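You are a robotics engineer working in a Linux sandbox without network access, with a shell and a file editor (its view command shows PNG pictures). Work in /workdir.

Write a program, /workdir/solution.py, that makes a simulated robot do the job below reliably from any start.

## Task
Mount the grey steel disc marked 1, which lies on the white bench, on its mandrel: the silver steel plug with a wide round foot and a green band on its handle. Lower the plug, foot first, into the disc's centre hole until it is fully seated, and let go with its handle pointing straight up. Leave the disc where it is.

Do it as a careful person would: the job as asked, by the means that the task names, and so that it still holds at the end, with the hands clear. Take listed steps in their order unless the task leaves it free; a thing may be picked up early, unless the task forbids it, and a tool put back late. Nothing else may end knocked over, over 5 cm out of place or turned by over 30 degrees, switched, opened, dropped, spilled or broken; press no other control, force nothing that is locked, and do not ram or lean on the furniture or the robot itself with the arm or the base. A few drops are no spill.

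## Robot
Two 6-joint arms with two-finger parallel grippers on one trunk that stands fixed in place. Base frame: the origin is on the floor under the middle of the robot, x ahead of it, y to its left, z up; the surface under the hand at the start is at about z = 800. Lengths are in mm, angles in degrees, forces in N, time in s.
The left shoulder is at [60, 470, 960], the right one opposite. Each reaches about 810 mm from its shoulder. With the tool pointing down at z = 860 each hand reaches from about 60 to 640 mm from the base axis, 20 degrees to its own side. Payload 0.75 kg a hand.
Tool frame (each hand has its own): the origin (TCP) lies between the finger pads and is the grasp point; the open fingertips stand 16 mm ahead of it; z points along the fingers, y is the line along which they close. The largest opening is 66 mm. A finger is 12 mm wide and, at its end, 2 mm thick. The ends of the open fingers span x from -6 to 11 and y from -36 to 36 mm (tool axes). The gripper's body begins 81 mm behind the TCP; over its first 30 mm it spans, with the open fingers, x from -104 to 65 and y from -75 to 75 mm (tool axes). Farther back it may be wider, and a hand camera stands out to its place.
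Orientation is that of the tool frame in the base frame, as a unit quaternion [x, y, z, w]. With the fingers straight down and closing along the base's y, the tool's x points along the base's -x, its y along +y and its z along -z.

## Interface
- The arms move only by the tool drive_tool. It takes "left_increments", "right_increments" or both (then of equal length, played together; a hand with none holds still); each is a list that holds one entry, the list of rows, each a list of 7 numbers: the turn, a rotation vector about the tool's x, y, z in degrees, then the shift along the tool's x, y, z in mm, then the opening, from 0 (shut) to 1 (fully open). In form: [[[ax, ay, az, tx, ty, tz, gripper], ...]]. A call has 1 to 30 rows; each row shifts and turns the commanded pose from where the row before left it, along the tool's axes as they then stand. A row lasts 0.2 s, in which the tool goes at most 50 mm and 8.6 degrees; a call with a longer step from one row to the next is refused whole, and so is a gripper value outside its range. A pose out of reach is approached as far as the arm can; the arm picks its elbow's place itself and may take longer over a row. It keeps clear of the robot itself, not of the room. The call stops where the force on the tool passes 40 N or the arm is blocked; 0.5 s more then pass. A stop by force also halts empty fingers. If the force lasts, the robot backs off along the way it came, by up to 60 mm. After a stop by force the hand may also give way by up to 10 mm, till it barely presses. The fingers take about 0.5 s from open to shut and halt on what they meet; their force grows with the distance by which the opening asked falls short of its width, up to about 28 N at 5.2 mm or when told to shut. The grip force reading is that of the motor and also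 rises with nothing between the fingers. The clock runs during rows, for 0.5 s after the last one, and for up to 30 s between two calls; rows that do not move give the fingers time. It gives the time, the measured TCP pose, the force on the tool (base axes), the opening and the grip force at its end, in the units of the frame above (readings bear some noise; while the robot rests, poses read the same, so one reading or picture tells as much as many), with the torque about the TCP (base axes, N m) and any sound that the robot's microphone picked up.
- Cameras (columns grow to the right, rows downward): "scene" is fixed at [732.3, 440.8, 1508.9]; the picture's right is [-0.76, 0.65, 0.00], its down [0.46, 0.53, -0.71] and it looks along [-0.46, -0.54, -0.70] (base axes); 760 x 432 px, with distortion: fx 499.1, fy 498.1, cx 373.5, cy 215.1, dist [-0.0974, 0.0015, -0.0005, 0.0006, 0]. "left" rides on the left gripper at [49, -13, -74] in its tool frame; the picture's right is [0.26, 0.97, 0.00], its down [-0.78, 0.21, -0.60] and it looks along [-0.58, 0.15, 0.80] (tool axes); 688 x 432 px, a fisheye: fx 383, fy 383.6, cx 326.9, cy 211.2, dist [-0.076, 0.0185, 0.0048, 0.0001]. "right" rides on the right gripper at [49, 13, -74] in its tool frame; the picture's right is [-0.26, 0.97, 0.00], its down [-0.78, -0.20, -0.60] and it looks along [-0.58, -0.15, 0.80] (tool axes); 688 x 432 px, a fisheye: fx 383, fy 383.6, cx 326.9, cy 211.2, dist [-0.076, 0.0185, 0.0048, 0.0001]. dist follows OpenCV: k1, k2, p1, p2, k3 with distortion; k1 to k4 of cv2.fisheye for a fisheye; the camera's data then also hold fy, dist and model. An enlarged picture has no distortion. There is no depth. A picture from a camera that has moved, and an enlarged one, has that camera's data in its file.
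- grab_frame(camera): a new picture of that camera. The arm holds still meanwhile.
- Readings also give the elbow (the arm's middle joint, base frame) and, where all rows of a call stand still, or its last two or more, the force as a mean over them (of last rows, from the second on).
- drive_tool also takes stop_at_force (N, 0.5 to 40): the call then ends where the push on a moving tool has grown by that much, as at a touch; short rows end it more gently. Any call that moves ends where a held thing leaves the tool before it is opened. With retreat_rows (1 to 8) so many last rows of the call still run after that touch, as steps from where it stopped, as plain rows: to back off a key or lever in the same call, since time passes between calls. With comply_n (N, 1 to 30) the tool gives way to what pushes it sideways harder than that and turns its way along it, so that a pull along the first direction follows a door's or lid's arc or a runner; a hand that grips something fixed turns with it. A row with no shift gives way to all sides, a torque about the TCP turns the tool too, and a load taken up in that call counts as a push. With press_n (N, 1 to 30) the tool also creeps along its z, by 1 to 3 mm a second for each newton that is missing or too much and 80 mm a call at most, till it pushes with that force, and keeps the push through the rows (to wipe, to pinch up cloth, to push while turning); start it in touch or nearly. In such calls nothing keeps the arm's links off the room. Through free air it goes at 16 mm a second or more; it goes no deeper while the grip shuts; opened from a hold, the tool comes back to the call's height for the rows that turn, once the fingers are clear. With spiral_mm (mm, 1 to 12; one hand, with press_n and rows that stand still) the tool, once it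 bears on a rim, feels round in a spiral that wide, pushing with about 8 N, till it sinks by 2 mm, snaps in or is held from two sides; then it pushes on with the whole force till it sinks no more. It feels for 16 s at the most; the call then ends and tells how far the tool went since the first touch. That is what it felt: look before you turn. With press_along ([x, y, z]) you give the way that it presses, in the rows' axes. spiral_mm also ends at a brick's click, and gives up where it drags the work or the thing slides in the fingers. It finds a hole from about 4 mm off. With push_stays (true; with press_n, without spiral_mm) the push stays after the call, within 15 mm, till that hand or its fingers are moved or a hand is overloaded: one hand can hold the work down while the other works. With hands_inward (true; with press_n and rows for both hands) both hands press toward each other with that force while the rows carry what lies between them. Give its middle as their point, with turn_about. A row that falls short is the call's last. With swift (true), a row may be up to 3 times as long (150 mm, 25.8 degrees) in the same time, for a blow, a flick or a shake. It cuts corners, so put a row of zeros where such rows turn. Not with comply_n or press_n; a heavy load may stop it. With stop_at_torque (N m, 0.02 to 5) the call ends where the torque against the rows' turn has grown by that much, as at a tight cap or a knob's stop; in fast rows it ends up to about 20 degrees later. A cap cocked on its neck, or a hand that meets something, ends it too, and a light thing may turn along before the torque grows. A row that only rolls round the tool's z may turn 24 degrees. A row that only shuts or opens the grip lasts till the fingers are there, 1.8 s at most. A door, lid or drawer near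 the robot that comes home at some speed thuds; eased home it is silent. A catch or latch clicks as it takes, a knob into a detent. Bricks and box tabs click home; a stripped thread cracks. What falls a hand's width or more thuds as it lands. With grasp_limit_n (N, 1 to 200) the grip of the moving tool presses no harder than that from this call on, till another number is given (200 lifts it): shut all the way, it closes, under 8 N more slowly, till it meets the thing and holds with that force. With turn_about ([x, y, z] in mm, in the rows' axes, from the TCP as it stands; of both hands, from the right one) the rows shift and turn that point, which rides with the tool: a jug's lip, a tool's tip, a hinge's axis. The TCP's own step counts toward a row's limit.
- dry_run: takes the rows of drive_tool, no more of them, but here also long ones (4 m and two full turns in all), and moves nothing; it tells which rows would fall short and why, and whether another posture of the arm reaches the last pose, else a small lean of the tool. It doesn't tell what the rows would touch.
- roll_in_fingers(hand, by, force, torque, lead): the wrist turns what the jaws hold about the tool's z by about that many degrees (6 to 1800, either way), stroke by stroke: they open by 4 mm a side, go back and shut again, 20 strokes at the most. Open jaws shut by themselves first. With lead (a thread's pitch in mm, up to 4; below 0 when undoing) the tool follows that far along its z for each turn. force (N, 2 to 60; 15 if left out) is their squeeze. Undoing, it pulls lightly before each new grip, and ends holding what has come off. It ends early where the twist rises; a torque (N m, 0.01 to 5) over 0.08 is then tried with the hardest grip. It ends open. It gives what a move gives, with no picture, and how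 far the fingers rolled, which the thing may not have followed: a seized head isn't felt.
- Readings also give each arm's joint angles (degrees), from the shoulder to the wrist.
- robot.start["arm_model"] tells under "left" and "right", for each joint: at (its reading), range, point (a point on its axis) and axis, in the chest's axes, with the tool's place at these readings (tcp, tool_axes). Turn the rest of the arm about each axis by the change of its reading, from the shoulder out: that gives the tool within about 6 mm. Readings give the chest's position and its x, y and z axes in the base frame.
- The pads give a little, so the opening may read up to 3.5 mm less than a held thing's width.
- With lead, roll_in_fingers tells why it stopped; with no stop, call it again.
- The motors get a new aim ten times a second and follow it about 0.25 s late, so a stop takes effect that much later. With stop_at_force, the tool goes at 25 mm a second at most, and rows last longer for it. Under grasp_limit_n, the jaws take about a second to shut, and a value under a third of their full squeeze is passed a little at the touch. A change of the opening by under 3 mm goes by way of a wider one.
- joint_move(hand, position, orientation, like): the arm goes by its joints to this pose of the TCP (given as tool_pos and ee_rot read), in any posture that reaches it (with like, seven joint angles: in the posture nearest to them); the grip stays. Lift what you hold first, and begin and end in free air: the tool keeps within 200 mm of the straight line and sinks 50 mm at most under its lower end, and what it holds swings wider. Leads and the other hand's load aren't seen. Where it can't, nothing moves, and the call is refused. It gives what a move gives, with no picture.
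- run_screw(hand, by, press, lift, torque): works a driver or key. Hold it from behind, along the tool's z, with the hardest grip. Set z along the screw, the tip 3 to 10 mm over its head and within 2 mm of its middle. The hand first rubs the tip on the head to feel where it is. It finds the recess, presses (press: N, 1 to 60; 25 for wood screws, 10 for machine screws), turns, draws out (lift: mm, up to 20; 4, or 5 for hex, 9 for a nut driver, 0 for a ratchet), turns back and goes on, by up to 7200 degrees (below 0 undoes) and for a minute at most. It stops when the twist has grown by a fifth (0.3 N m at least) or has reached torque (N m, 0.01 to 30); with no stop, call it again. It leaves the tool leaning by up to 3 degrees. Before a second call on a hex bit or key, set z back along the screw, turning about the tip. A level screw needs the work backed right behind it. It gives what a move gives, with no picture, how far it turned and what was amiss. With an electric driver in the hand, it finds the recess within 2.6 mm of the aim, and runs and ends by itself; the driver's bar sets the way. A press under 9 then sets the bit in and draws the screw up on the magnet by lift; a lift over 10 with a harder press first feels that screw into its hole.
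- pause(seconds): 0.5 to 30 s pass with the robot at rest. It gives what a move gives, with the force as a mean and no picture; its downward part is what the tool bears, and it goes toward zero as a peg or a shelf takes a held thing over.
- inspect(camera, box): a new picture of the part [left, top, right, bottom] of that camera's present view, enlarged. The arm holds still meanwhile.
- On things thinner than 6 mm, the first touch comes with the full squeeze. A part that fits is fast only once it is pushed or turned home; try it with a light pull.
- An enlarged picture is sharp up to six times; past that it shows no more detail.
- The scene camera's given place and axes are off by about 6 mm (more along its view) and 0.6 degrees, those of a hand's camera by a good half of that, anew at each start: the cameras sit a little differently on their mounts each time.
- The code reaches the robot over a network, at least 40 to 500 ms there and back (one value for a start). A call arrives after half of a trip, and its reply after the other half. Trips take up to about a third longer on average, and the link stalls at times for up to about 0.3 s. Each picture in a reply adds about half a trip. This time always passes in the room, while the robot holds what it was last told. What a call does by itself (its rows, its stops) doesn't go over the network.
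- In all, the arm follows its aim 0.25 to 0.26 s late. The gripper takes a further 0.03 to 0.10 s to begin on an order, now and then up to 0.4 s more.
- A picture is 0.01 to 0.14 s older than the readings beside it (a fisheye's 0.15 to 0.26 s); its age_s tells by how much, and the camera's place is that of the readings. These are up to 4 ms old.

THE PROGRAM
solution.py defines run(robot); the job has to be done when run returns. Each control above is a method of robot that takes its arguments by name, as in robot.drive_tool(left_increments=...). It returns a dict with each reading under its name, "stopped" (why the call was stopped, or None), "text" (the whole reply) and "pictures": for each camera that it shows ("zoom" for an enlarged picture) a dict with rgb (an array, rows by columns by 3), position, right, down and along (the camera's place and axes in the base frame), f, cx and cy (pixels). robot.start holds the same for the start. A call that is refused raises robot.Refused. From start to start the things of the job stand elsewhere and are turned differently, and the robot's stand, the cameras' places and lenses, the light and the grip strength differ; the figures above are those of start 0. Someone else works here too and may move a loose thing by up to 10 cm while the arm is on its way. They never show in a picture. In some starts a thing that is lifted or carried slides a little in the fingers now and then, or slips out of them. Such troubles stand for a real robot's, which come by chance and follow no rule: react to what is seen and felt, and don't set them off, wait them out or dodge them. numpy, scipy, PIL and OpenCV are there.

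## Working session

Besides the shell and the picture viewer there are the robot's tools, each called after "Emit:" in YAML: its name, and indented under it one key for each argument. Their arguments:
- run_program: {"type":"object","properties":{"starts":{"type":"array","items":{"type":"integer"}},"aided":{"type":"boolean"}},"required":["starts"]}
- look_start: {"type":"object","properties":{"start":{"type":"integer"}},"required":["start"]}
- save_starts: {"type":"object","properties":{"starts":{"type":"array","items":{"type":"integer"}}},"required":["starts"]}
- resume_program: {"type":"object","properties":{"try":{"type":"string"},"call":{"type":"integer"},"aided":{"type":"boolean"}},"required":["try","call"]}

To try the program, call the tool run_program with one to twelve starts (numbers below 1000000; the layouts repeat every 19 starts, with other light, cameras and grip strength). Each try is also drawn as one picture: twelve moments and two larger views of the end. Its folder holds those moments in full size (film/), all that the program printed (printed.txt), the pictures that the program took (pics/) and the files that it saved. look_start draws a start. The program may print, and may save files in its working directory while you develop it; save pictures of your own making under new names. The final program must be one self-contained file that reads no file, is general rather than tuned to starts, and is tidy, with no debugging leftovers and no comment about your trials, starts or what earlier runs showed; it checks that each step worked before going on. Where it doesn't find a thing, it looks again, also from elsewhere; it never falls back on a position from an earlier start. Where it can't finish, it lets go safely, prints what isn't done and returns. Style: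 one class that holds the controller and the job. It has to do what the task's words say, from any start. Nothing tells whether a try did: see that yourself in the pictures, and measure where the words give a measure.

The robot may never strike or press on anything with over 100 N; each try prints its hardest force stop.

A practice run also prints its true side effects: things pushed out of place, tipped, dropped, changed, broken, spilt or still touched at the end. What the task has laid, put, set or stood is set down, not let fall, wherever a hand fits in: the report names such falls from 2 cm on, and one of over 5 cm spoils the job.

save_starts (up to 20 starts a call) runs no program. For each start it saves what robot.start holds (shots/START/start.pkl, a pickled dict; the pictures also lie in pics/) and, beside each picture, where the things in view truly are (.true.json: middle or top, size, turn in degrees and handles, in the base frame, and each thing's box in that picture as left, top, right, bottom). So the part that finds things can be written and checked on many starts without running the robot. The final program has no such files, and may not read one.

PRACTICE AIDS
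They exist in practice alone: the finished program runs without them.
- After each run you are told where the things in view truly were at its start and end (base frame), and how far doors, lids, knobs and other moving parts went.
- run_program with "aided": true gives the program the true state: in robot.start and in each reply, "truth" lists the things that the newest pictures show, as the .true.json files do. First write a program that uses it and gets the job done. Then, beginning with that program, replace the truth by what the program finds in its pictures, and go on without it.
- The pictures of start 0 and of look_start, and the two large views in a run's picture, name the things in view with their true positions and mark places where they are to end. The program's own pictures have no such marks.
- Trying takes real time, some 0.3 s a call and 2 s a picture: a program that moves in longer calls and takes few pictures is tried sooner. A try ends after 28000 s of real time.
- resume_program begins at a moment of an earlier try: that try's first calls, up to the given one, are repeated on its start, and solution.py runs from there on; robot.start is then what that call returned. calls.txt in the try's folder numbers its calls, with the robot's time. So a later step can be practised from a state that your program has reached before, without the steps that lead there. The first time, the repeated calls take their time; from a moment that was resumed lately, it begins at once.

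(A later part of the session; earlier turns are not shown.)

```bash
cd /workdir && cat dev/build.sh && cat dev/head.py dev/motion.py
```

```text
#!/bin/bash
cd /workdir/dev
cat head.py motion.py vision.py job.py > /workdir/solution.py
if [ "$1" = final ]; then cat tail.py >> /workdir/solution.py; else cat debug.py $@ >> /workdir/solution.py; fi
python3 -c "compile(open('/workdir/solution.py').read(),'s','exec')"
"""Seats the plug with the green band in the centre hole of the disc marked 1.

Both parts are found by fitting their outlines to the edges in camera pictures. A pose of
either part is (base, axis): the middle of its underside and its unit axis, so that the plug
is seated when the two poses agree. Lengths are in mm and angles in degrees.
"""
import cv2
import numpy as np
from scipy.spatial.transform import Rotation


class MandrelJob:
    """The controller of the two arms, their cameras, and the job done with them."""

    UP = np.array([0.0, 0.0, 1.0])
    BENCH_Z = 800.0
    TRAVEL_Z = 980.0
    WORK_AREA = ((200.0, 850.0), (-620.0, 680.0))

    DISC_RADIUS, DISC_HEIGHT, MOUTH_RADIUS = 96.4, 18.0, 28.2
    # The plug's cylinders: from height, to height, radius.
    FOOT = (1.7, 21.7, 27.0)
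    HANDLE = (35.7, 113.0, 12.0)
    BAND = (95.0, 105.0, 12.27)
    BAND_MIDDLE = 100.0
    # Where the fingers take the handle to lift the plug, to slide it and to stand it up.
    LIFTING_GRIP, SLIDING_GRIP, RAISING_GRIP = 62.0, 50.0, 88.0
    # The room that the standing plug's axis keeps from the disc and the bench's edge: ample and least.
    AMPLE_ROOM, LEAST_ROOM = 68.0, 45.0
    # How far the pose of a thing on the bench may seem off in a camera: sideways, in height and in tilt.
    SCENE_SPREAD, HAND_SPREAD = (20, 8, 0.7), (20, 20, 4)

    HANDS = ("left", "right")
    JOINTS = [0, 1, 3, 4, 5, 6]
    ROW_TIME = 0.2
    # How far a joint's command leads it when it turns down (first row) and up (second row):
    # for friction, and for the weights of arm and plug for each metre of the tool's lever.
    FRICTION_LEAD = np.array([[-0.12, 0.0, -0.45, -0.1, -0.1, -0.25], [0.12, 0.0, 0.45, 0.1, 0.1, 0.25]])
    ARM_LEAD = np.array([[0.0, 4.5, 1.2, 1.0, 1.0, 0.0], [0.0, 0.4, 1.2, 1.0, 1.0, 0.0]])
    PLUG_LEAD = np.array([[0.0, 3.0, 0.6, 2.8, 2.8, 0.0], [0.0, 1.7, 0.6, 2.8, 2.8, 0.0]])
    EASY_STRETCH, MOST_STRETCH = 0.89, 0.975
    # The shoulder lifts the plug only this far out, and farther for each degree that the tool leans.
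    LIFTING_RADIUS, RADIUS_PER_DEGREE = 520.0, 1.8
    LEAST_TILT, EASY_TILT, MOST_TILT = 20, 34, 42
    # The soft arm gives way outward under a push, so the foot is aimed inward: at these radii, by this much.
    AIM_RADII, AIM_INWARD = (430.0, 580.0), (0.7, 1.8)

    def __init__(self, robot):
        self.robot = robot
        self.now = dict(robot.start)
        self.arms = {hand: self.arm_model(hand) for hand in self.HANDS}
        self.command = {hand: None for hand in self.HANDS}
        self.opening = {hand: 1.0 for hand in self.HANDS}
        self.learnt_lead = {hand: np.zeros((2, 6)) for hand in self.HANDS}
        self.lifting_radius = self.LIFTING_RADIUS
        # What the cameras have shown of the error in each hand's readings.
        self.twist = {hand: np.eye(3) for hand in self.HANDS}
        self.rise = {hand: 0.0 for hand in self.HANDS}
        # The bench without the dark arms: the brightest that the fixed camera has shown of each spot.
        self.bench_view = self.view_of("scene", robot.start["pictures"]["scene"])
        # The disc's base, and the plug's pose while it is free.
        self.disc, self.plug = None, None
        # The hand that holds the plug, the plug's pose in its tool frame, the share of weight that it bears.
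        self.holder, self.hold, self.borne = None, None, 0.0

    # ---------------------------------------------------------------- arms

    def arm_model(self, hand):
        model = self.robot.start["arm_model"][hand]
        chest, axes = np.array(self.now["chest position"]), np.array(self.now["chest axes"])
        points = chest + np.array(model["point"])[self.JOINTS] @ axes
        tcp = chest + np.array(model["tcp"]) @ axes
        return {"at": np.array(model["at"])[self.JOINTS],
                "range": np.array(model["range"])[self.JOINTS],
                "points": points,
                "axes": self.unit(np.array(model["axis"])[self.JOINTS] @ axes),
                "tcp": tcp,
                "tool": Rotation.from_matrix((np.array(model["tool_axes"]) @ axes).T).as_matrix(),
                "shoulder": points[1],
                "length": np.linalg.norm(points[2] - points[1]) + np.linalg.norm(points[4] - points[2]),
                "hand length": np.linalg.norm(tcp - points[4])}

    def forward(self, hand, joints):
        """The tool's position and axes at these joint angles, and its Jacobian for a degree."""
        arm = self.arms[hand]
        turn, shift, axes, points = np.eye(3), np.zeros(3), [], []
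        for axis, point, change in zip(arm["axes"], arm["points"], np.radians(joints - arm["at"])):
            axes.append(turn @ axis)
            points.append(turn @ point + shift)
            turn = turn @ cv2.Rodrigues(axis * change)[0]
            shift = points[-1] - turn @ point
        tcp, axes = turn @ arm["tcp"] + shift, np.array(axes)
        jacobian = np.hstack([np.cross(axes, tcp - points), arm["hand length"] * axes]).T
        return tcp, turn @ arm["tool"], np.radians(jacobian)

    def inverse(self, hand, position, axes, joints, calm=False):
        """The joint angles near the given ones that come closest to a pose.

        When calm, the tool rather turns about the vertical than the forearm rolls round a straight wrist.
        """
        low, high = self.arms[hand]["range"].T
        low = np.maximum(low, [-180, -180, 18, -180, -180, -180])
        weights = np.array([1, 1, 1, 0.4, 0.4, 0.1])
        for _ in range(60):
            tcp, tool, jacobian = self.forward(hand, joints)
            turn = Rotation.from_matrix(axes @ tool.T).as_rotvec()
            error = weights * np.concatenate([position - tcp, self.arms[hand]["hand length"] * turn])
            jacobian = weights[:, None] * jacobian
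            stiff = calm * 0.3 * np.exp(-(joints[4] / 18) ** 2) * np.eye(6)[3]
            at_end = (joints <= low) | (joints >= high)
            step = np.linalg.solve(jacobian.T @ jacobian + np.diag(0.002 + stiff + 1000 * at_end),
                                   jacobian.T @ error - stiff * joints)
            joints = np.clip(joints + step * 10 / max(10, np.abs(step).max()), low, high)
            if np.abs(step).max() < 0.005:
                break
        return joints

    def read_pose(self, hand):
        return (np.array(self.now[hand + "_tool_pos"]),
                Rotation.from_quat(self.now[hand + "_ee_rot"]).as_matrix())

    def read_joints(self, hand):
        angles = np.array(self.now[hand + "_joint angles"])[self.JOINTS]
        return self.inverse(hand, *self.read_pose(hand), angles)

    def pose(self, hand):
        """The tool's pose, corrected by what its camera has shown."""
        position, axes = self.read_pose(hand)
        return position + self.rise[hand] * self.UP, axes @ self.twist[hand]

    def call(self, control, **arguments):
        try:
            reply = getattr(self.robot, control)(**arguments)
        except self.robot.Refused as refusal:
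            raise RuntimeError(f"{control} was refused: {refusal}") from None
        self.now.update({name: value for name, value in reply.items() if name.startswith(self.HANDS)})
        return reply

    def lead(self, hand, joints, ways):
        """How far each joint's command must lead it to turn it down (-1), hold it (0) or turn it up (1)."""
        levers = np.degrees(self.forward(hand, joints)[2][2]) / 1000
        weight = self.ARM_LEAD + self.borne * (hand == self.holder) * self.PLUG_LEAD
        down, up = self.FRICTION_LEAD + weight * levers + self.learnt_lead[hand]
        return (up + down) / 2 + ways * (up - down) / 2

    def commanded(self, hand):
        """The commanded pose. Where it is not known, it is set to the one that holds the arm still."""
        if self.command[hand] is None:
            joints = self.read_joints(hand)
            position, axes, _ = self.forward(hand, joints + self.lead(hand, joints, 0))
            try:
                stopped = self.call("joint_move", hand=hand, position=position.tolist(),
                                    orientation=Rotation.from_matrix(axes).as_quat().tolist(),
                                    like=list(self.now[hand + "_joint angles"]))["stopped"]
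            except RuntimeError:
                stopped = True
            self.command[hand] = self.read_pose(hand) if stopped else (position, axes)
        return self.command[hand]

    def drive(self, hand, poses, **options):
        """Commands the poses, one a row. After a stop or a row that falls short, the command is not known."""
        rows, after = [], []
        position, axes = self.commanded(hand)
        for goal, goal_axes in poses:
            turn = Rotation.from_matrix(axes.T @ goal_axes).as_rotvec(degrees=True)
            parts = int(max(np.linalg.norm(goal - position) / 48, np.linalg.norm(turn) / 8.4)) + 1
            shift = (goal - position) / parts
            for _ in range(parts):
                rows.append([*map(float, turn / parts), *map(float, shift @ axes), self.opening[hand]])
                position, axes = position + shift, axes @ self.rotation(turn / parts)
                after.append((position, axes))
        for first in range(0, len(rows), 30):
            self.command[hand] = None
            reply = self.call("drive_tool", **{hand + "_increments": [rows[first:first + 30]]}, **options)
            if reply["stopped"]:
                raise RuntimeError(reply["stopped"])
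            if "out of reach" in reply["text"]:
                break
            self.command[hand] = after[first:first + 30][-1]

    def move(self, hand, position, axes, speed=180.0, touching=False):
        """Moves the tool in a straight line and returns how far from the goal it came to rest."""
        command = self.commanded(hand)
        start, start_axes = self.pose(hand)
        turn = Rotation.from_matrix(start_axes.T @ axes).as_rotvec(degrees=True)
        seconds = max(np.linalg.norm(position - start) / speed, np.linalg.norm(turn) / 30)
        count = int(seconds / self.ROW_TIME) + 1
        shares = np.linspace(0, 1, count + 1)[1:]
        if count > 2:
            shares = np.array([0.3 / count, *shares[:-1], 1 - 0.3 / count, 1])
        joints = turned_at = self.read_joints(hand)
        lead = self.inverse(hand, *command, joints) - joints
        ways, runs, poses = np.zeros(6), np.zeros(6), []
        for share in [*shares, 1, 1]:
            joints = self.inverse(hand, start + share * (position - start) - self.rise[hand] * self.UP,
                                  start_axes @ self.rotation(share * turn) @ self.twist[hand].T, joints, True)
            change = np.where(np.abs(joints - turned_at) > 0.07, joints - turned_at, 0)
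            runs = np.where(change * ways < 0, 0, runs) + np.abs(change)
            ways, turned_at = np.where(change != 0, np.sign(change), ways), turned_at + change
            lead = lead + np.clip(self.lead(hand, joints, ways) - lead, -1.5, 1.5)
            poses.append(self.forward(hand, joints + lead)[:2])
        self.drive(hand, poses)
        off = self.pose(hand)[0] - position
        if not touching:
            self.learn_lead(hand, joints, ways, runs)
            if np.linalg.norm(off) > 30:
                self.command[hand] = None
        return off

    def learn_lead(self, hand, goal, ways, runs):
        """Adjusts the leads of the three big joints by what they fell short in a move through free air."""
        short = (goal - self.read_joints(hand)) * [1, 1, 1, 0, 0, 0]
        if np.abs(short).max() < 1.3:
            change = short * np.where(runs > 1, 0.6, 0.4) * np.array([ways < 0, ways > 0])
            self.learnt_lead[hand] = np.clip(self.learnt_lead[hand] + change, -0.6, 0.6)

    def settle(self, hand, position, axes, speed=180.0, within=2.0):
        """Moves to a pose and corrects until the readings agree with it, unless something holds the tool back."""
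        for _ in range(3):
            if not within < np.linalg.norm(self.move(hand, position, axes, speed)) < 12:
                break

    def grip(self, hand, opening, force=200):
        command = self.commanded(hand)
        self.opening[hand] = opening
        self.drive(hand, [command] * (5 if force == 200 else 9), grasp_limit_n=force)

    def radius(self, hand, point):
        """The level distance from the shoulder to a point."""
        return np.linalg.norm((point - self.arms[hand]["shoulder"])[..., :2], axis=-1)

    def bearing(self, hand, point):
        """The level direction from the shoulder to a point."""
        return self.unit((point - self.arms[hand]["shoulder"]) * [1, 1, 0])

    def nearer_hand(self, point):
        return min(self.HANDS, key=lambda hand: self.radius(hand, point))

    def leaning(self, hand, point, tilt):
        """Tool axes with the fingers down and leant outward by the tilt, the camera behind them."""
        out = self.bearing(hand, point)
        side = np.cross(self.UP, out)
        return self.rotation(-tilt * side) @ np.column_stack([-out, side, -self.UP])

    def stretch(self, hand, position, axes):
        """The share of the arm's length that a pose takes."""
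        arm = self.arms[hand]
        return np.linalg.norm(position - arm["hand length"] * axes[:, 2] - arm["shoulder"]) / arm["length"]

    def reaching_tilt(self, hand, base):
        """The least tilt of the tool with which the hand reaches a plug there with ease, or None."""
        tilts = np.arange(self.LEAST_TILT, 61, 5)
        held = base + self.LIFTING_GRIP * self.UP
        stretches = np.array([self.stretch(hand, held, self.leaning(hand, base, tilt)) for tilt in tilts])
        if stretches.min() > self.MOST_STRETCH:
            return None
        return int(tilts[np.argmax(stretches <= max(self.EASY_STRETCH, stretches.min()))])

    def lifting_tilt(self, hand, *places):
        """The tilt of the tool that suits lifting a plug at these places."""
        tilt = (self.radius(hand, np.array(places)).max() + 20 - self.lifting_radius) / self.RADIUS_PER_DEGREE
        return float(np.clip(tilt, self.LEAST_TILT, self.MOST_TILT))

    def can_lift(self, hand, tilt, *places):
        return self.radius(hand, np.array(places)).max() <= self.lifting_radius + self.RADIUS_PER_DEGREE * tilt

    def withdraw(self, hand):
        """Raises the empty hand to the height for travelling."""
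        position, axes = self.pose(hand)
        if position[2] < self.TRAVEL_Z - 25:
            if self.stretch(hand, position + 120 * self.UP, axes) > 0.93:
                position = position - 50 * self.bearing(hand, position)
            self.move(hand, np.array([*position[:2], self.TRAVEL_Z]), axes, 100)

    def park(self, hand):
        """Brings the empty hand to its own side, clear of the work."""
        shoulder = self.arms[hand]["shoulder"]
        place = shoulder + [240, -80 * np.sign(shoulder[1]), 110]
        if np.linalg.norm(self.pose(hand)[0] - place) > 40:
            self.withdraw(hand)
            self.move(hand, place, self.leaning(hand, place, 0), 220)

    def travel(self, hand, position, axes):
        """Brings the empty, open hand to a pose above the work, the other hand out of its way."""
        self.park(self.HANDS[hand == "left"])
        self.withdraw(hand)
        self.opening[hand] = 1.0
        self.move(hand, position, axes, 220)
```

```bash
cd /workdir && cat dev/vision.py
```

```text
    # ---------------------------------------------------------------- geometry

    @staticmethod
    def unit(v):
        return v / np.maximum(np.linalg.norm(v, axis=-1, keepdims=True), 1e-9)

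    @staticmethod
    def angle(a, b):
        return np.degrees(np.arctan2(np.linalg.norm(np.cross(a, b), axis=-1), np.sum(a * b, -1)))

    @staticmethod
    def rotation(vector):
        return Rotation.from_rotvec(vector, degrees=True).as_matrix()

    def swing(self, a, b):
        """The smallest rotation that takes the direction a to b."""
        return self.rotation(self.unit(np.cross(a, b)) * self.angle(a, b))

    def across(self, axis):
        """Two unit vectors square to the axis and to each other."""
        first = self.unit(np.cross(np.eye(3)[np.argmin(np.abs(axis))], axis))
        return first, np.cross(axis, first)

    def cone(self, axis, half_angle, step):
        """Evenly spread directions within half_angle of the axis."""
        count = int(4 * np.pi * np.sin(np.radians(half_angle) / 2) ** 2 / np.radians(step) ** 2) + 1
        k = np.arange(count)[:, None]
        high = 1 - (1 - np.cos(np.radians(half_angle))) * k / count
        around = k * np.pi * (3 - np.sqrt(5))
        first, second = self.across(axis)
        return high * axis + np.sqrt(1 - high ** 2) * (np.cos(around) * first + np.sin(around) * second)

    # ---------------------------------------------------------------- cameras

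    @staticmethod
    def distort(view, x, y, z):
        """Picture coordinates, in focal lengths, of points given in the camera's axes."""
        if view.get("model") == "fisheye":
            radius = np.hypot(x, y) + 1e-9
            off = np.arctan2(radius, z)
            scale = off * np.polyval([*view["dist"][3::-1], 1], off * off) / radius
            return x * scale, y * scale
        a, b = x / np.maximum(z, 1e-6), y / np.maximum(z, 1e-6)
        if view.get("dist") is None:
            return a, b
        k1, k2, p1, p2, k3 = view["dist"]
        rr = np.minimum(a * a + b * b, 1.5)
        scale = 1 + rr * (k1 + rr * (k2 + rr * k3))
        return (a * scale + 2 * p1 * a * b + p2 * (rr + 2 * a * a),
                b * scale + 2 * p2 * a * b + p1 * (rr + 2 * b * b))

    def project(self, view, points):
        local = (points - view["position"]) @ view["axes"]
        a, b = self.distort(view, local[..., 0], local[..., 1], local[..., 2])
        return np.stack([view["cx"] + view["f"] * a, view["cy"] + view.get("fy", view["f"]) * b], -1)

    def rays(self, view, pixels):
        wanted = (pixels - [view["cx"], view["cy"]]) / [view["f"], view.get("fy", view["f"])]
        guess = wanted.copy()
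        for _ in range(20):
            radius = np.linalg.norm(guess, axis=-1, keepdims=True) + 1e-9
            if view.get("model") == "fisheye":
                local = np.concatenate([guess * np.sin(radius) / radius, np.cos(radius)], -1)
            else:
                local = np.concatenate([guess, np.ones_like(radius)], -1)
            guess += wanted - np.stack(self.distort(view, *np.moveaxis(local, -1, 0)), -1)
        return self.unit(local @ view["axes"].T)

    def make_view(self, picture, position, axes, fingers=()):
        """A picture with its camera's pose, its usable part and its sharp edges.

        An edge is kept as strength times (cos, sin) of twice its normal's angle, so that it
        counts for a model edge of the same direction and against one that crosses it.
        """
        view = dict(picture, position=position, axes=axes)
        rgb = picture["rgb"].astype(np.float32)
        usable = np.zeros(rgb.shape[:2], np.uint8)
        usable[3:-3, 3:-3] = 1
        for corners in fingers:
            pixels = np.clip(self.project(view, corners), -5000, 5000)
            cv2.fillConvexPoly(usable, cv2.convexHull(np.round(pixels).astype(np.int32)), 0)
        fine = cv2.GaussianBlur(rgb, (0, 0), 1.1)
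        broad = cv2.GaussianBlur(rgb, (0, 0), 3.5)
        gx, gy, bx, by = (cv2.Sobel(image, cv2.CV_32F, dx, 1 - dx) / 8
                          for image in (fine, broad) for dx in (1, 0))
        size = np.sqrt((gx * gx + gy * gy).mean(2)) + 1e-6
        sharp = np.clip((gx * (gx - bx) + gy * (gy - by)).mean(2) / size, 0, size)
        strength = sharp / (sharp + max(0.8, 3.0 * np.median(size)))
        doubled = np.dstack([(gx * gx - gy * gy).mean(2), (2 * gx * gy).mean(2)]) / size[..., None] ** 2
        view.update(image=fine, usable=usable, edges=doubled * (strength * usable)[..., None])
        return view

    @staticmethod
    def sample(image, pixels):
        """The image's values at an array of pixels with two leading axes; zero outside."""
        pixels = np.clip(pixels, -9, 9000).astype(np.float32)
        return cv2.remap(image, pixels[..., 0], pixels[..., 1], cv2.INTER_LINEAR)

    # ---------------------------------------------------------------- outlines

    def behind_plug(self, points, eye, base, axis, margin):
        """Which points the plug, grown by the margin, hides from the eye."""
        start, way = points - base, eye - points
        start_h, way_h = np.sum(start * axis, -1), np.sum(way * axis, -1)
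        a = np.sum(way * way, -1) - way_h ** 2 + 1e-9
        b = np.sum(start * way, -1) - start_h * way_h
        c = np.sum(start * start, -1) - start_h ** 2
        way_h = np.where(np.abs(way_h) < 1e-6, 1e-6, way_h)
        hidden = False
        for low, high, radius in (self.FOOT, self.HANDLE):
            root = np.sqrt(np.maximum(b * b - a * (c - (radius + margin) ** 2), 0))
            ends = (low - margin - start_h) / way_h, (high + margin - start_h) / way_h
            enters = np.maximum(np.maximum((-b - root) / a, np.minimum(*ends)), 0)
            hidden = hidden | (enters < np.minimum((-b + root) / a, np.maximum(*ends)))
        return hidden

    def plug_outline(self, base, axis, eye, above=0.0):
        """Points, tangents and visibility of the plug's edges higher than a given height.

        base and axis may hold many poses, one a row.
        """
        table = [(height, radius, around, 0)
                 for height, radius, count in ((self.FOOT[0], self.FOOT[2], 36),
                                               (self.FOOT[1], self.FOOT[2], 72),
                                               (self.HANDLE[0], self.HANDLE[2], 16),
                                               (self.BAND[0], self.BAND[2], 40),
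                                               (self.BAND[1], self.BAND[2], 40))
                 for around in np.linspace(-np.pi, np.pi, count, endpoint=False)]
        table += [(height, radius, 0, side)
                  for (low, high, radius), count in ((self.FOOT, 6), (self.BAND, 4),
                                                     ((self.HANDLE[0], self.BAND[0], self.HANDLE[2]), 20))
                  for height in np.linspace(low + 1.5, high - 1.5, count) for side in (-1, 1)]
        height, radius, around, side = np.array([row for row in table if row[0] > above]).T[..., None]
        base, axis = base[..., None, :], axis[..., None, :]
        front = eye - base
        front = front - axis * np.sum(front * axis, -1, keepdims=True)
        distance = np.linalg.norm(front, axis=-1, keepdims=True) + 1e-6
        front = front / distance
        left = np.cross(axis, front)
        around = around + side * np.arccos(np.minimum(radius / distance, 1))
        points = base + height * axis + radius * (np.cos(around) * front + np.sin(around) * left)
        tangents = np.where(side == 0, np.cos(around) * left - np.sin(around) * front, axis)
        seen = ~self.behind_plug(points, eye, base, axis, -0.15)
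        on_band = (side == 0) & (radius == self.BAND[2])
        return points, tangents, seen & (~on_band | (np.cos(around) * distance > radius))[..., 0]

    def disc_outline(self, base, axis, eye, plug=None):
        """Points, tangents and visibility of the two edges of the disc's upper face."""
        around = np.concatenate([np.linspace(0, 2 * np.pi, n, endpoint=False) for n in (200, 80)])[:, None]
        radius = np.repeat([self.DISC_RADIUS, self.MOUTH_RADIUS], (200, 80))[:, None]
        first, second = self.across(axis)
        outward = np.cos(around) * first + np.sin(around) * second
        points = base + self.DISC_HEIGHT * axis + radius * outward
        seen = np.ones(len(points), bool) if plug is None else ~self.behind_plug(points, eye, *plug, 1.5)
        return points, np.cross(axis, outward), seen

    # ---------------------------------------------------------------- fitting

    def trace(self, view, points, tangents, seen):
        """An outline's pixels, its normals in the picture, and where it can be seen."""
        pixels = self.project(view, points)
        along = self.unit(self.project(view, points + 0.1 * tangents) - pixels)
        usable = self.sample(view["usable"], pixels.reshape(-1, *pixels.shape[-2:])).reshape(seen.shape)
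        return pixels, along[..., ::-1] * [-1, 1], seen & (usable > 0)

    def response(self, edges, pixels, normals):
        found = self.sample(edges, pixels)
        nx, ny = normals[..., 0], normals[..., 1]
        return found[..., 0] * (nx * nx - ny * ny) + found[..., 1] * 2 * nx * ny

    def fit(self, view, outline, pose, reach, spread, pivot=0.0):
        """Draws a pose onto the picture's edges, looking up to reach mm to either side.

        spread tells how far the given pose is trusted: across its axis, along it, and in tilt
        about the point that lies pivot mm up the axis. Returns the pose and the number and
        share of its visible outline points that lie on an edge.
        """
        first, second = self.across(pose[1])
        centre = pose[0] + pivot * pose[1]
        shifts = np.array([first, second, pose[1]])
        prior = np.diag(1 / np.array([spread[0], spread[0], spread[1], spread[2], spread[2]]) ** 2)
        per_mm = view["f"] / np.linalg.norm(centre - view["position"])
        state, hits, share = np.zeros(5), 0, 0.0

        def placed():
            axis = self.rotation(state[3:] @ shifts[:2]) @ pose[1]
            return centre + state[:3] @ shifts - pivot * axis, axis

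        for window in [*np.geomspace(max(reach * per_mm, 2.5), 2.5, 8), 2.5, 2.5]:
            points, tangents, seen = outline(*placed(), view["position"])
            pixels, normals, seen = self.trace(view, points, tangents, seen)
            if seen.sum() < 12:
                return pose, 0, 0.0
            points, pixels, normals = points[seen], pixels[seen], normals[seen]
            offsets = np.linspace(-window, window, 2 * int(3 * window) + 1)
            line = pixels[:, None] + offsets[:, None] * normals[:, None]
            found = cv2.blur(self.response(view["edges"], line, normals[:, None]), (3, 1))
            peaks = (found[:, 1:-1] >= found[:, 2:]) & (found[:, 1:-1] > found[:, :-2])
            weighed = peaks * found[:, 1:-1] * np.exp(-1.5 * (offsets[1:-1] / window) ** 2)
            best, rows = weighed.argmax(1) + 1, np.arange(len(pixels))
            low, top, high = (found[rows, best + k] for k in (-1, 0, 1))
            finer = np.clip(0.5 * (high - low) / np.maximum(2 * top - low - high, 1e-6), -0.5, 0.5)
            gaps = offsets[best] + finer * (offsets[1] - offsets[0])
            trust = np.where(weighed.max(1) > 0, np.clip(top, 0, 1), 0)
            arms = points - centre - state[:3] @ shifts
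            motions = [*shifts, *(np.radians(np.cross(turn, arms)) for turn in shifts[:2])]
            slopes = np.array([np.sum((self.project(view, points + 0.05 * motion) - pixels) * normals, 1)
                               for motion in motions]).T / 0.05
            step, tolerance = np.zeros(5), max(0.35 * window, 0.7)
            for _ in range(4):
                weights = trust / (1 + ((gaps - slopes @ step) / tolerance) ** 2) ** 2 / tolerance ** 2
                step = np.linalg.solve(slopes.T @ (slopes * weights[:, None]) + prior,
                                       slopes.T @ (gaps * weights) - prior @ state)
            state += step
            hits = int(np.sum((trust > 0.2) & (np.abs(gaps) < max(1.0, 0.3 * per_mm))))
            share = hits / len(pixels)
        return placed(), hits, share

    @staticmethod
    def merit(found):
        return found[1] * found[2]

    def fit_in_depth(self, view, outline, pose, reach, spread, depths, pivot=0.0):
        """The best of the fits that begin these distances nearer or farther along the line of sight."""
        sight, fits = self.unit(pose[0] + pivot * pose[1] - view["position"]), []
        for depth in depths:
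            fits.append(self.fit(view, outline, (pose[0] + depth * sight, pose[1]), reach, spread, pivot))
            if fits[-1][2] > 0.86:
                break
        return max(fits, key=self.merit)

    # ---------------------------------------------------------------- the plug in a picture

    def green_patches(self, view):
        """The rays through each patch that is as green as the band, largest patch first."""
        red, green, blue = np.moveaxis(view["rgb"].astype(np.float32), -1, 0)
        excess = cv2.GaussianBlur((green - np.maximum(red, blue)) / (green + 25), (0, 0), 0.7)
        count, labels, stats, _ = cv2.connectedComponentsWithStats(
            cv2.morphologyEx(np.uint8(excess > 0.05), cv2.MORPH_CLOSE, np.ones((3, 3))))
        patches = []
        for label in 1 + np.argsort(-stats[1:, cv2.CC_STAT_AREA])[:8]:
            rows, columns = np.nonzero(labels == label)
            if len(rows) >= 6 and excess[rows, columns].max() > 0.11:
                pixels = np.column_stack([columns, rows])[::1 + len(rows) // 600]
                patches.append(self.rays(view, pixels.astype(float)))
        return patches

    def plug_at_patch(self, view, outline, rays, axes, blur):
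        """The plug whose band is this patch and whose axis is about one of the given ones."""
        eye, sight = view["position"], self.unit(rays.mean(0))
        axes = axes[np.abs(axes @ sight) < np.cos(np.radians(8))]
        if not len(axes):
            return None, 0, 0.0
        sideways = self.unit(np.cross(axes, sight))
        low, high = np.percentile(rays @ sideways.T, [0.5, 99.5], axis=0)[..., None]
        distance = 2 * self.BAND[2] / np.maximum(high - low, 1e-3)
        front = np.cross(axes, sideways)
        middles = eye + distance * self.unit(sight + sideways * (low + high) / 2)
        inward = np.pi / 4 * self.BAND[2] * front
        middles -= inward - sight * (inward @ sight)[:, None]
        bases = middles - self.BAND_MIDDLE * axes
        pixels, normals, seen = self.trace(view, *outline(bases, axes, eye))
        edges = cv2.GaussianBlur(view["edges"], (0, 0), blur * view["f"] / np.median(distance))
        scores = np.sum(self.response(edges, pixels, normals) * seen, 1)
        fits = []
        while len(fits) < 4 and np.isfinite(scores.max()):
            k = scores.argmax()
            slack = 4 + 0.03 * distance[k, 0]
            fits.append(self.fit(view, outline, (bases[k], axes[k]), 3 * blur, (slack, slack, 6),
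                                 self.BAND_MIDDLE))
            scores[self.angle(axes, axes[k]) < 3 * blur] = -np.inf
        return max(fits, key=self.merit)

    # ---------------------------------------------------------------- the disc in a picture

    def rings(self, view, xs, ys, height):
        """Places where a disc with its underside at this height may lie, likeliest first."""
        cell, rim = 2.0, self.DISC_RADIUS + 8
        gx, gy = np.meshgrid(np.arange(xs[0] - rim, xs[1] + rim, cell), np.arange(ys[0] - rim, ys[1] + rim, cell))
        level = np.dstack([gx, gy, np.full_like(gx, height + self.DISC_HEIGHT)])
        pixels = self.project(view, level)
        grey = cv2.GaussianBlur(np.log(self.sample(view["image"], pixels).mean(2) + 20), (0, 0), 1.0)
        usable = cv2.erode(self.sample(view["usable"], pixels), np.ones((5, 5)))
        slope = (cv2.Sobel(grey, cv2.CV_32F, 1, 0) + 1j * cv2.Sobel(grey, cv2.CV_32F, 0, 1)) * usable
        doubled = slope ** 2 / (np.abs(slope) ** 2 + 0.15 ** 2)
        steps = np.arange(-int(rim / cell), int(rim / cell) + 1) * cell
        offset = steps + 1j * steps[:, None]
        kernel = sum(weight * np.exp(-0.5 * ((np.abs(offset) - radius) / 2.5) ** 2) / radius
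                     for radius, weight in ((self.DISC_RADIUS, 0.08), (self.MOUTH_RADIUS, 0.03)))
        kernel = kernel * np.exp(2j * np.angle(offset))
        scores = sum(cv2.filter2D(np.float32(part(doubled)), -1, np.float32(part(kernel)),
                                  borderType=cv2.BORDER_CONSTANT) for part in (np.real, np.imag))
        scores[(gx < xs[0]) | (gx > xs[1]) | (gy < ys[0]) | (gy > ys[1])] = 0
        places = []
        while len(places) < 4 and scores.max() > 0.1:
            k = np.unravel_index(scores.argmax(), scores.shape)
            places.append(np.array([gx[k], gy[k], height]))
            scores[np.hypot(gx - gx[k], gy - gy[k]) < 60] = 0
        return places

    def polar(self, view, disc, radii, count):
        """The disc's top unrolled: one row for each radius, count columns around."""
        first, second = self.across(disc[1])
        around = np.linspace(0, -2 * np.pi, count, endpoint=False)[:, None]
        outward = np.cos(around) * first + np.sin(around) * second
        pixels = self.project(view, disc[0] + self.DISC_HEIGHT * disc[1] + radii[:, None, None] * outward)
        return self.sample(view["image"], pixels), self.sample(view["usable"], pixels) > 0
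```

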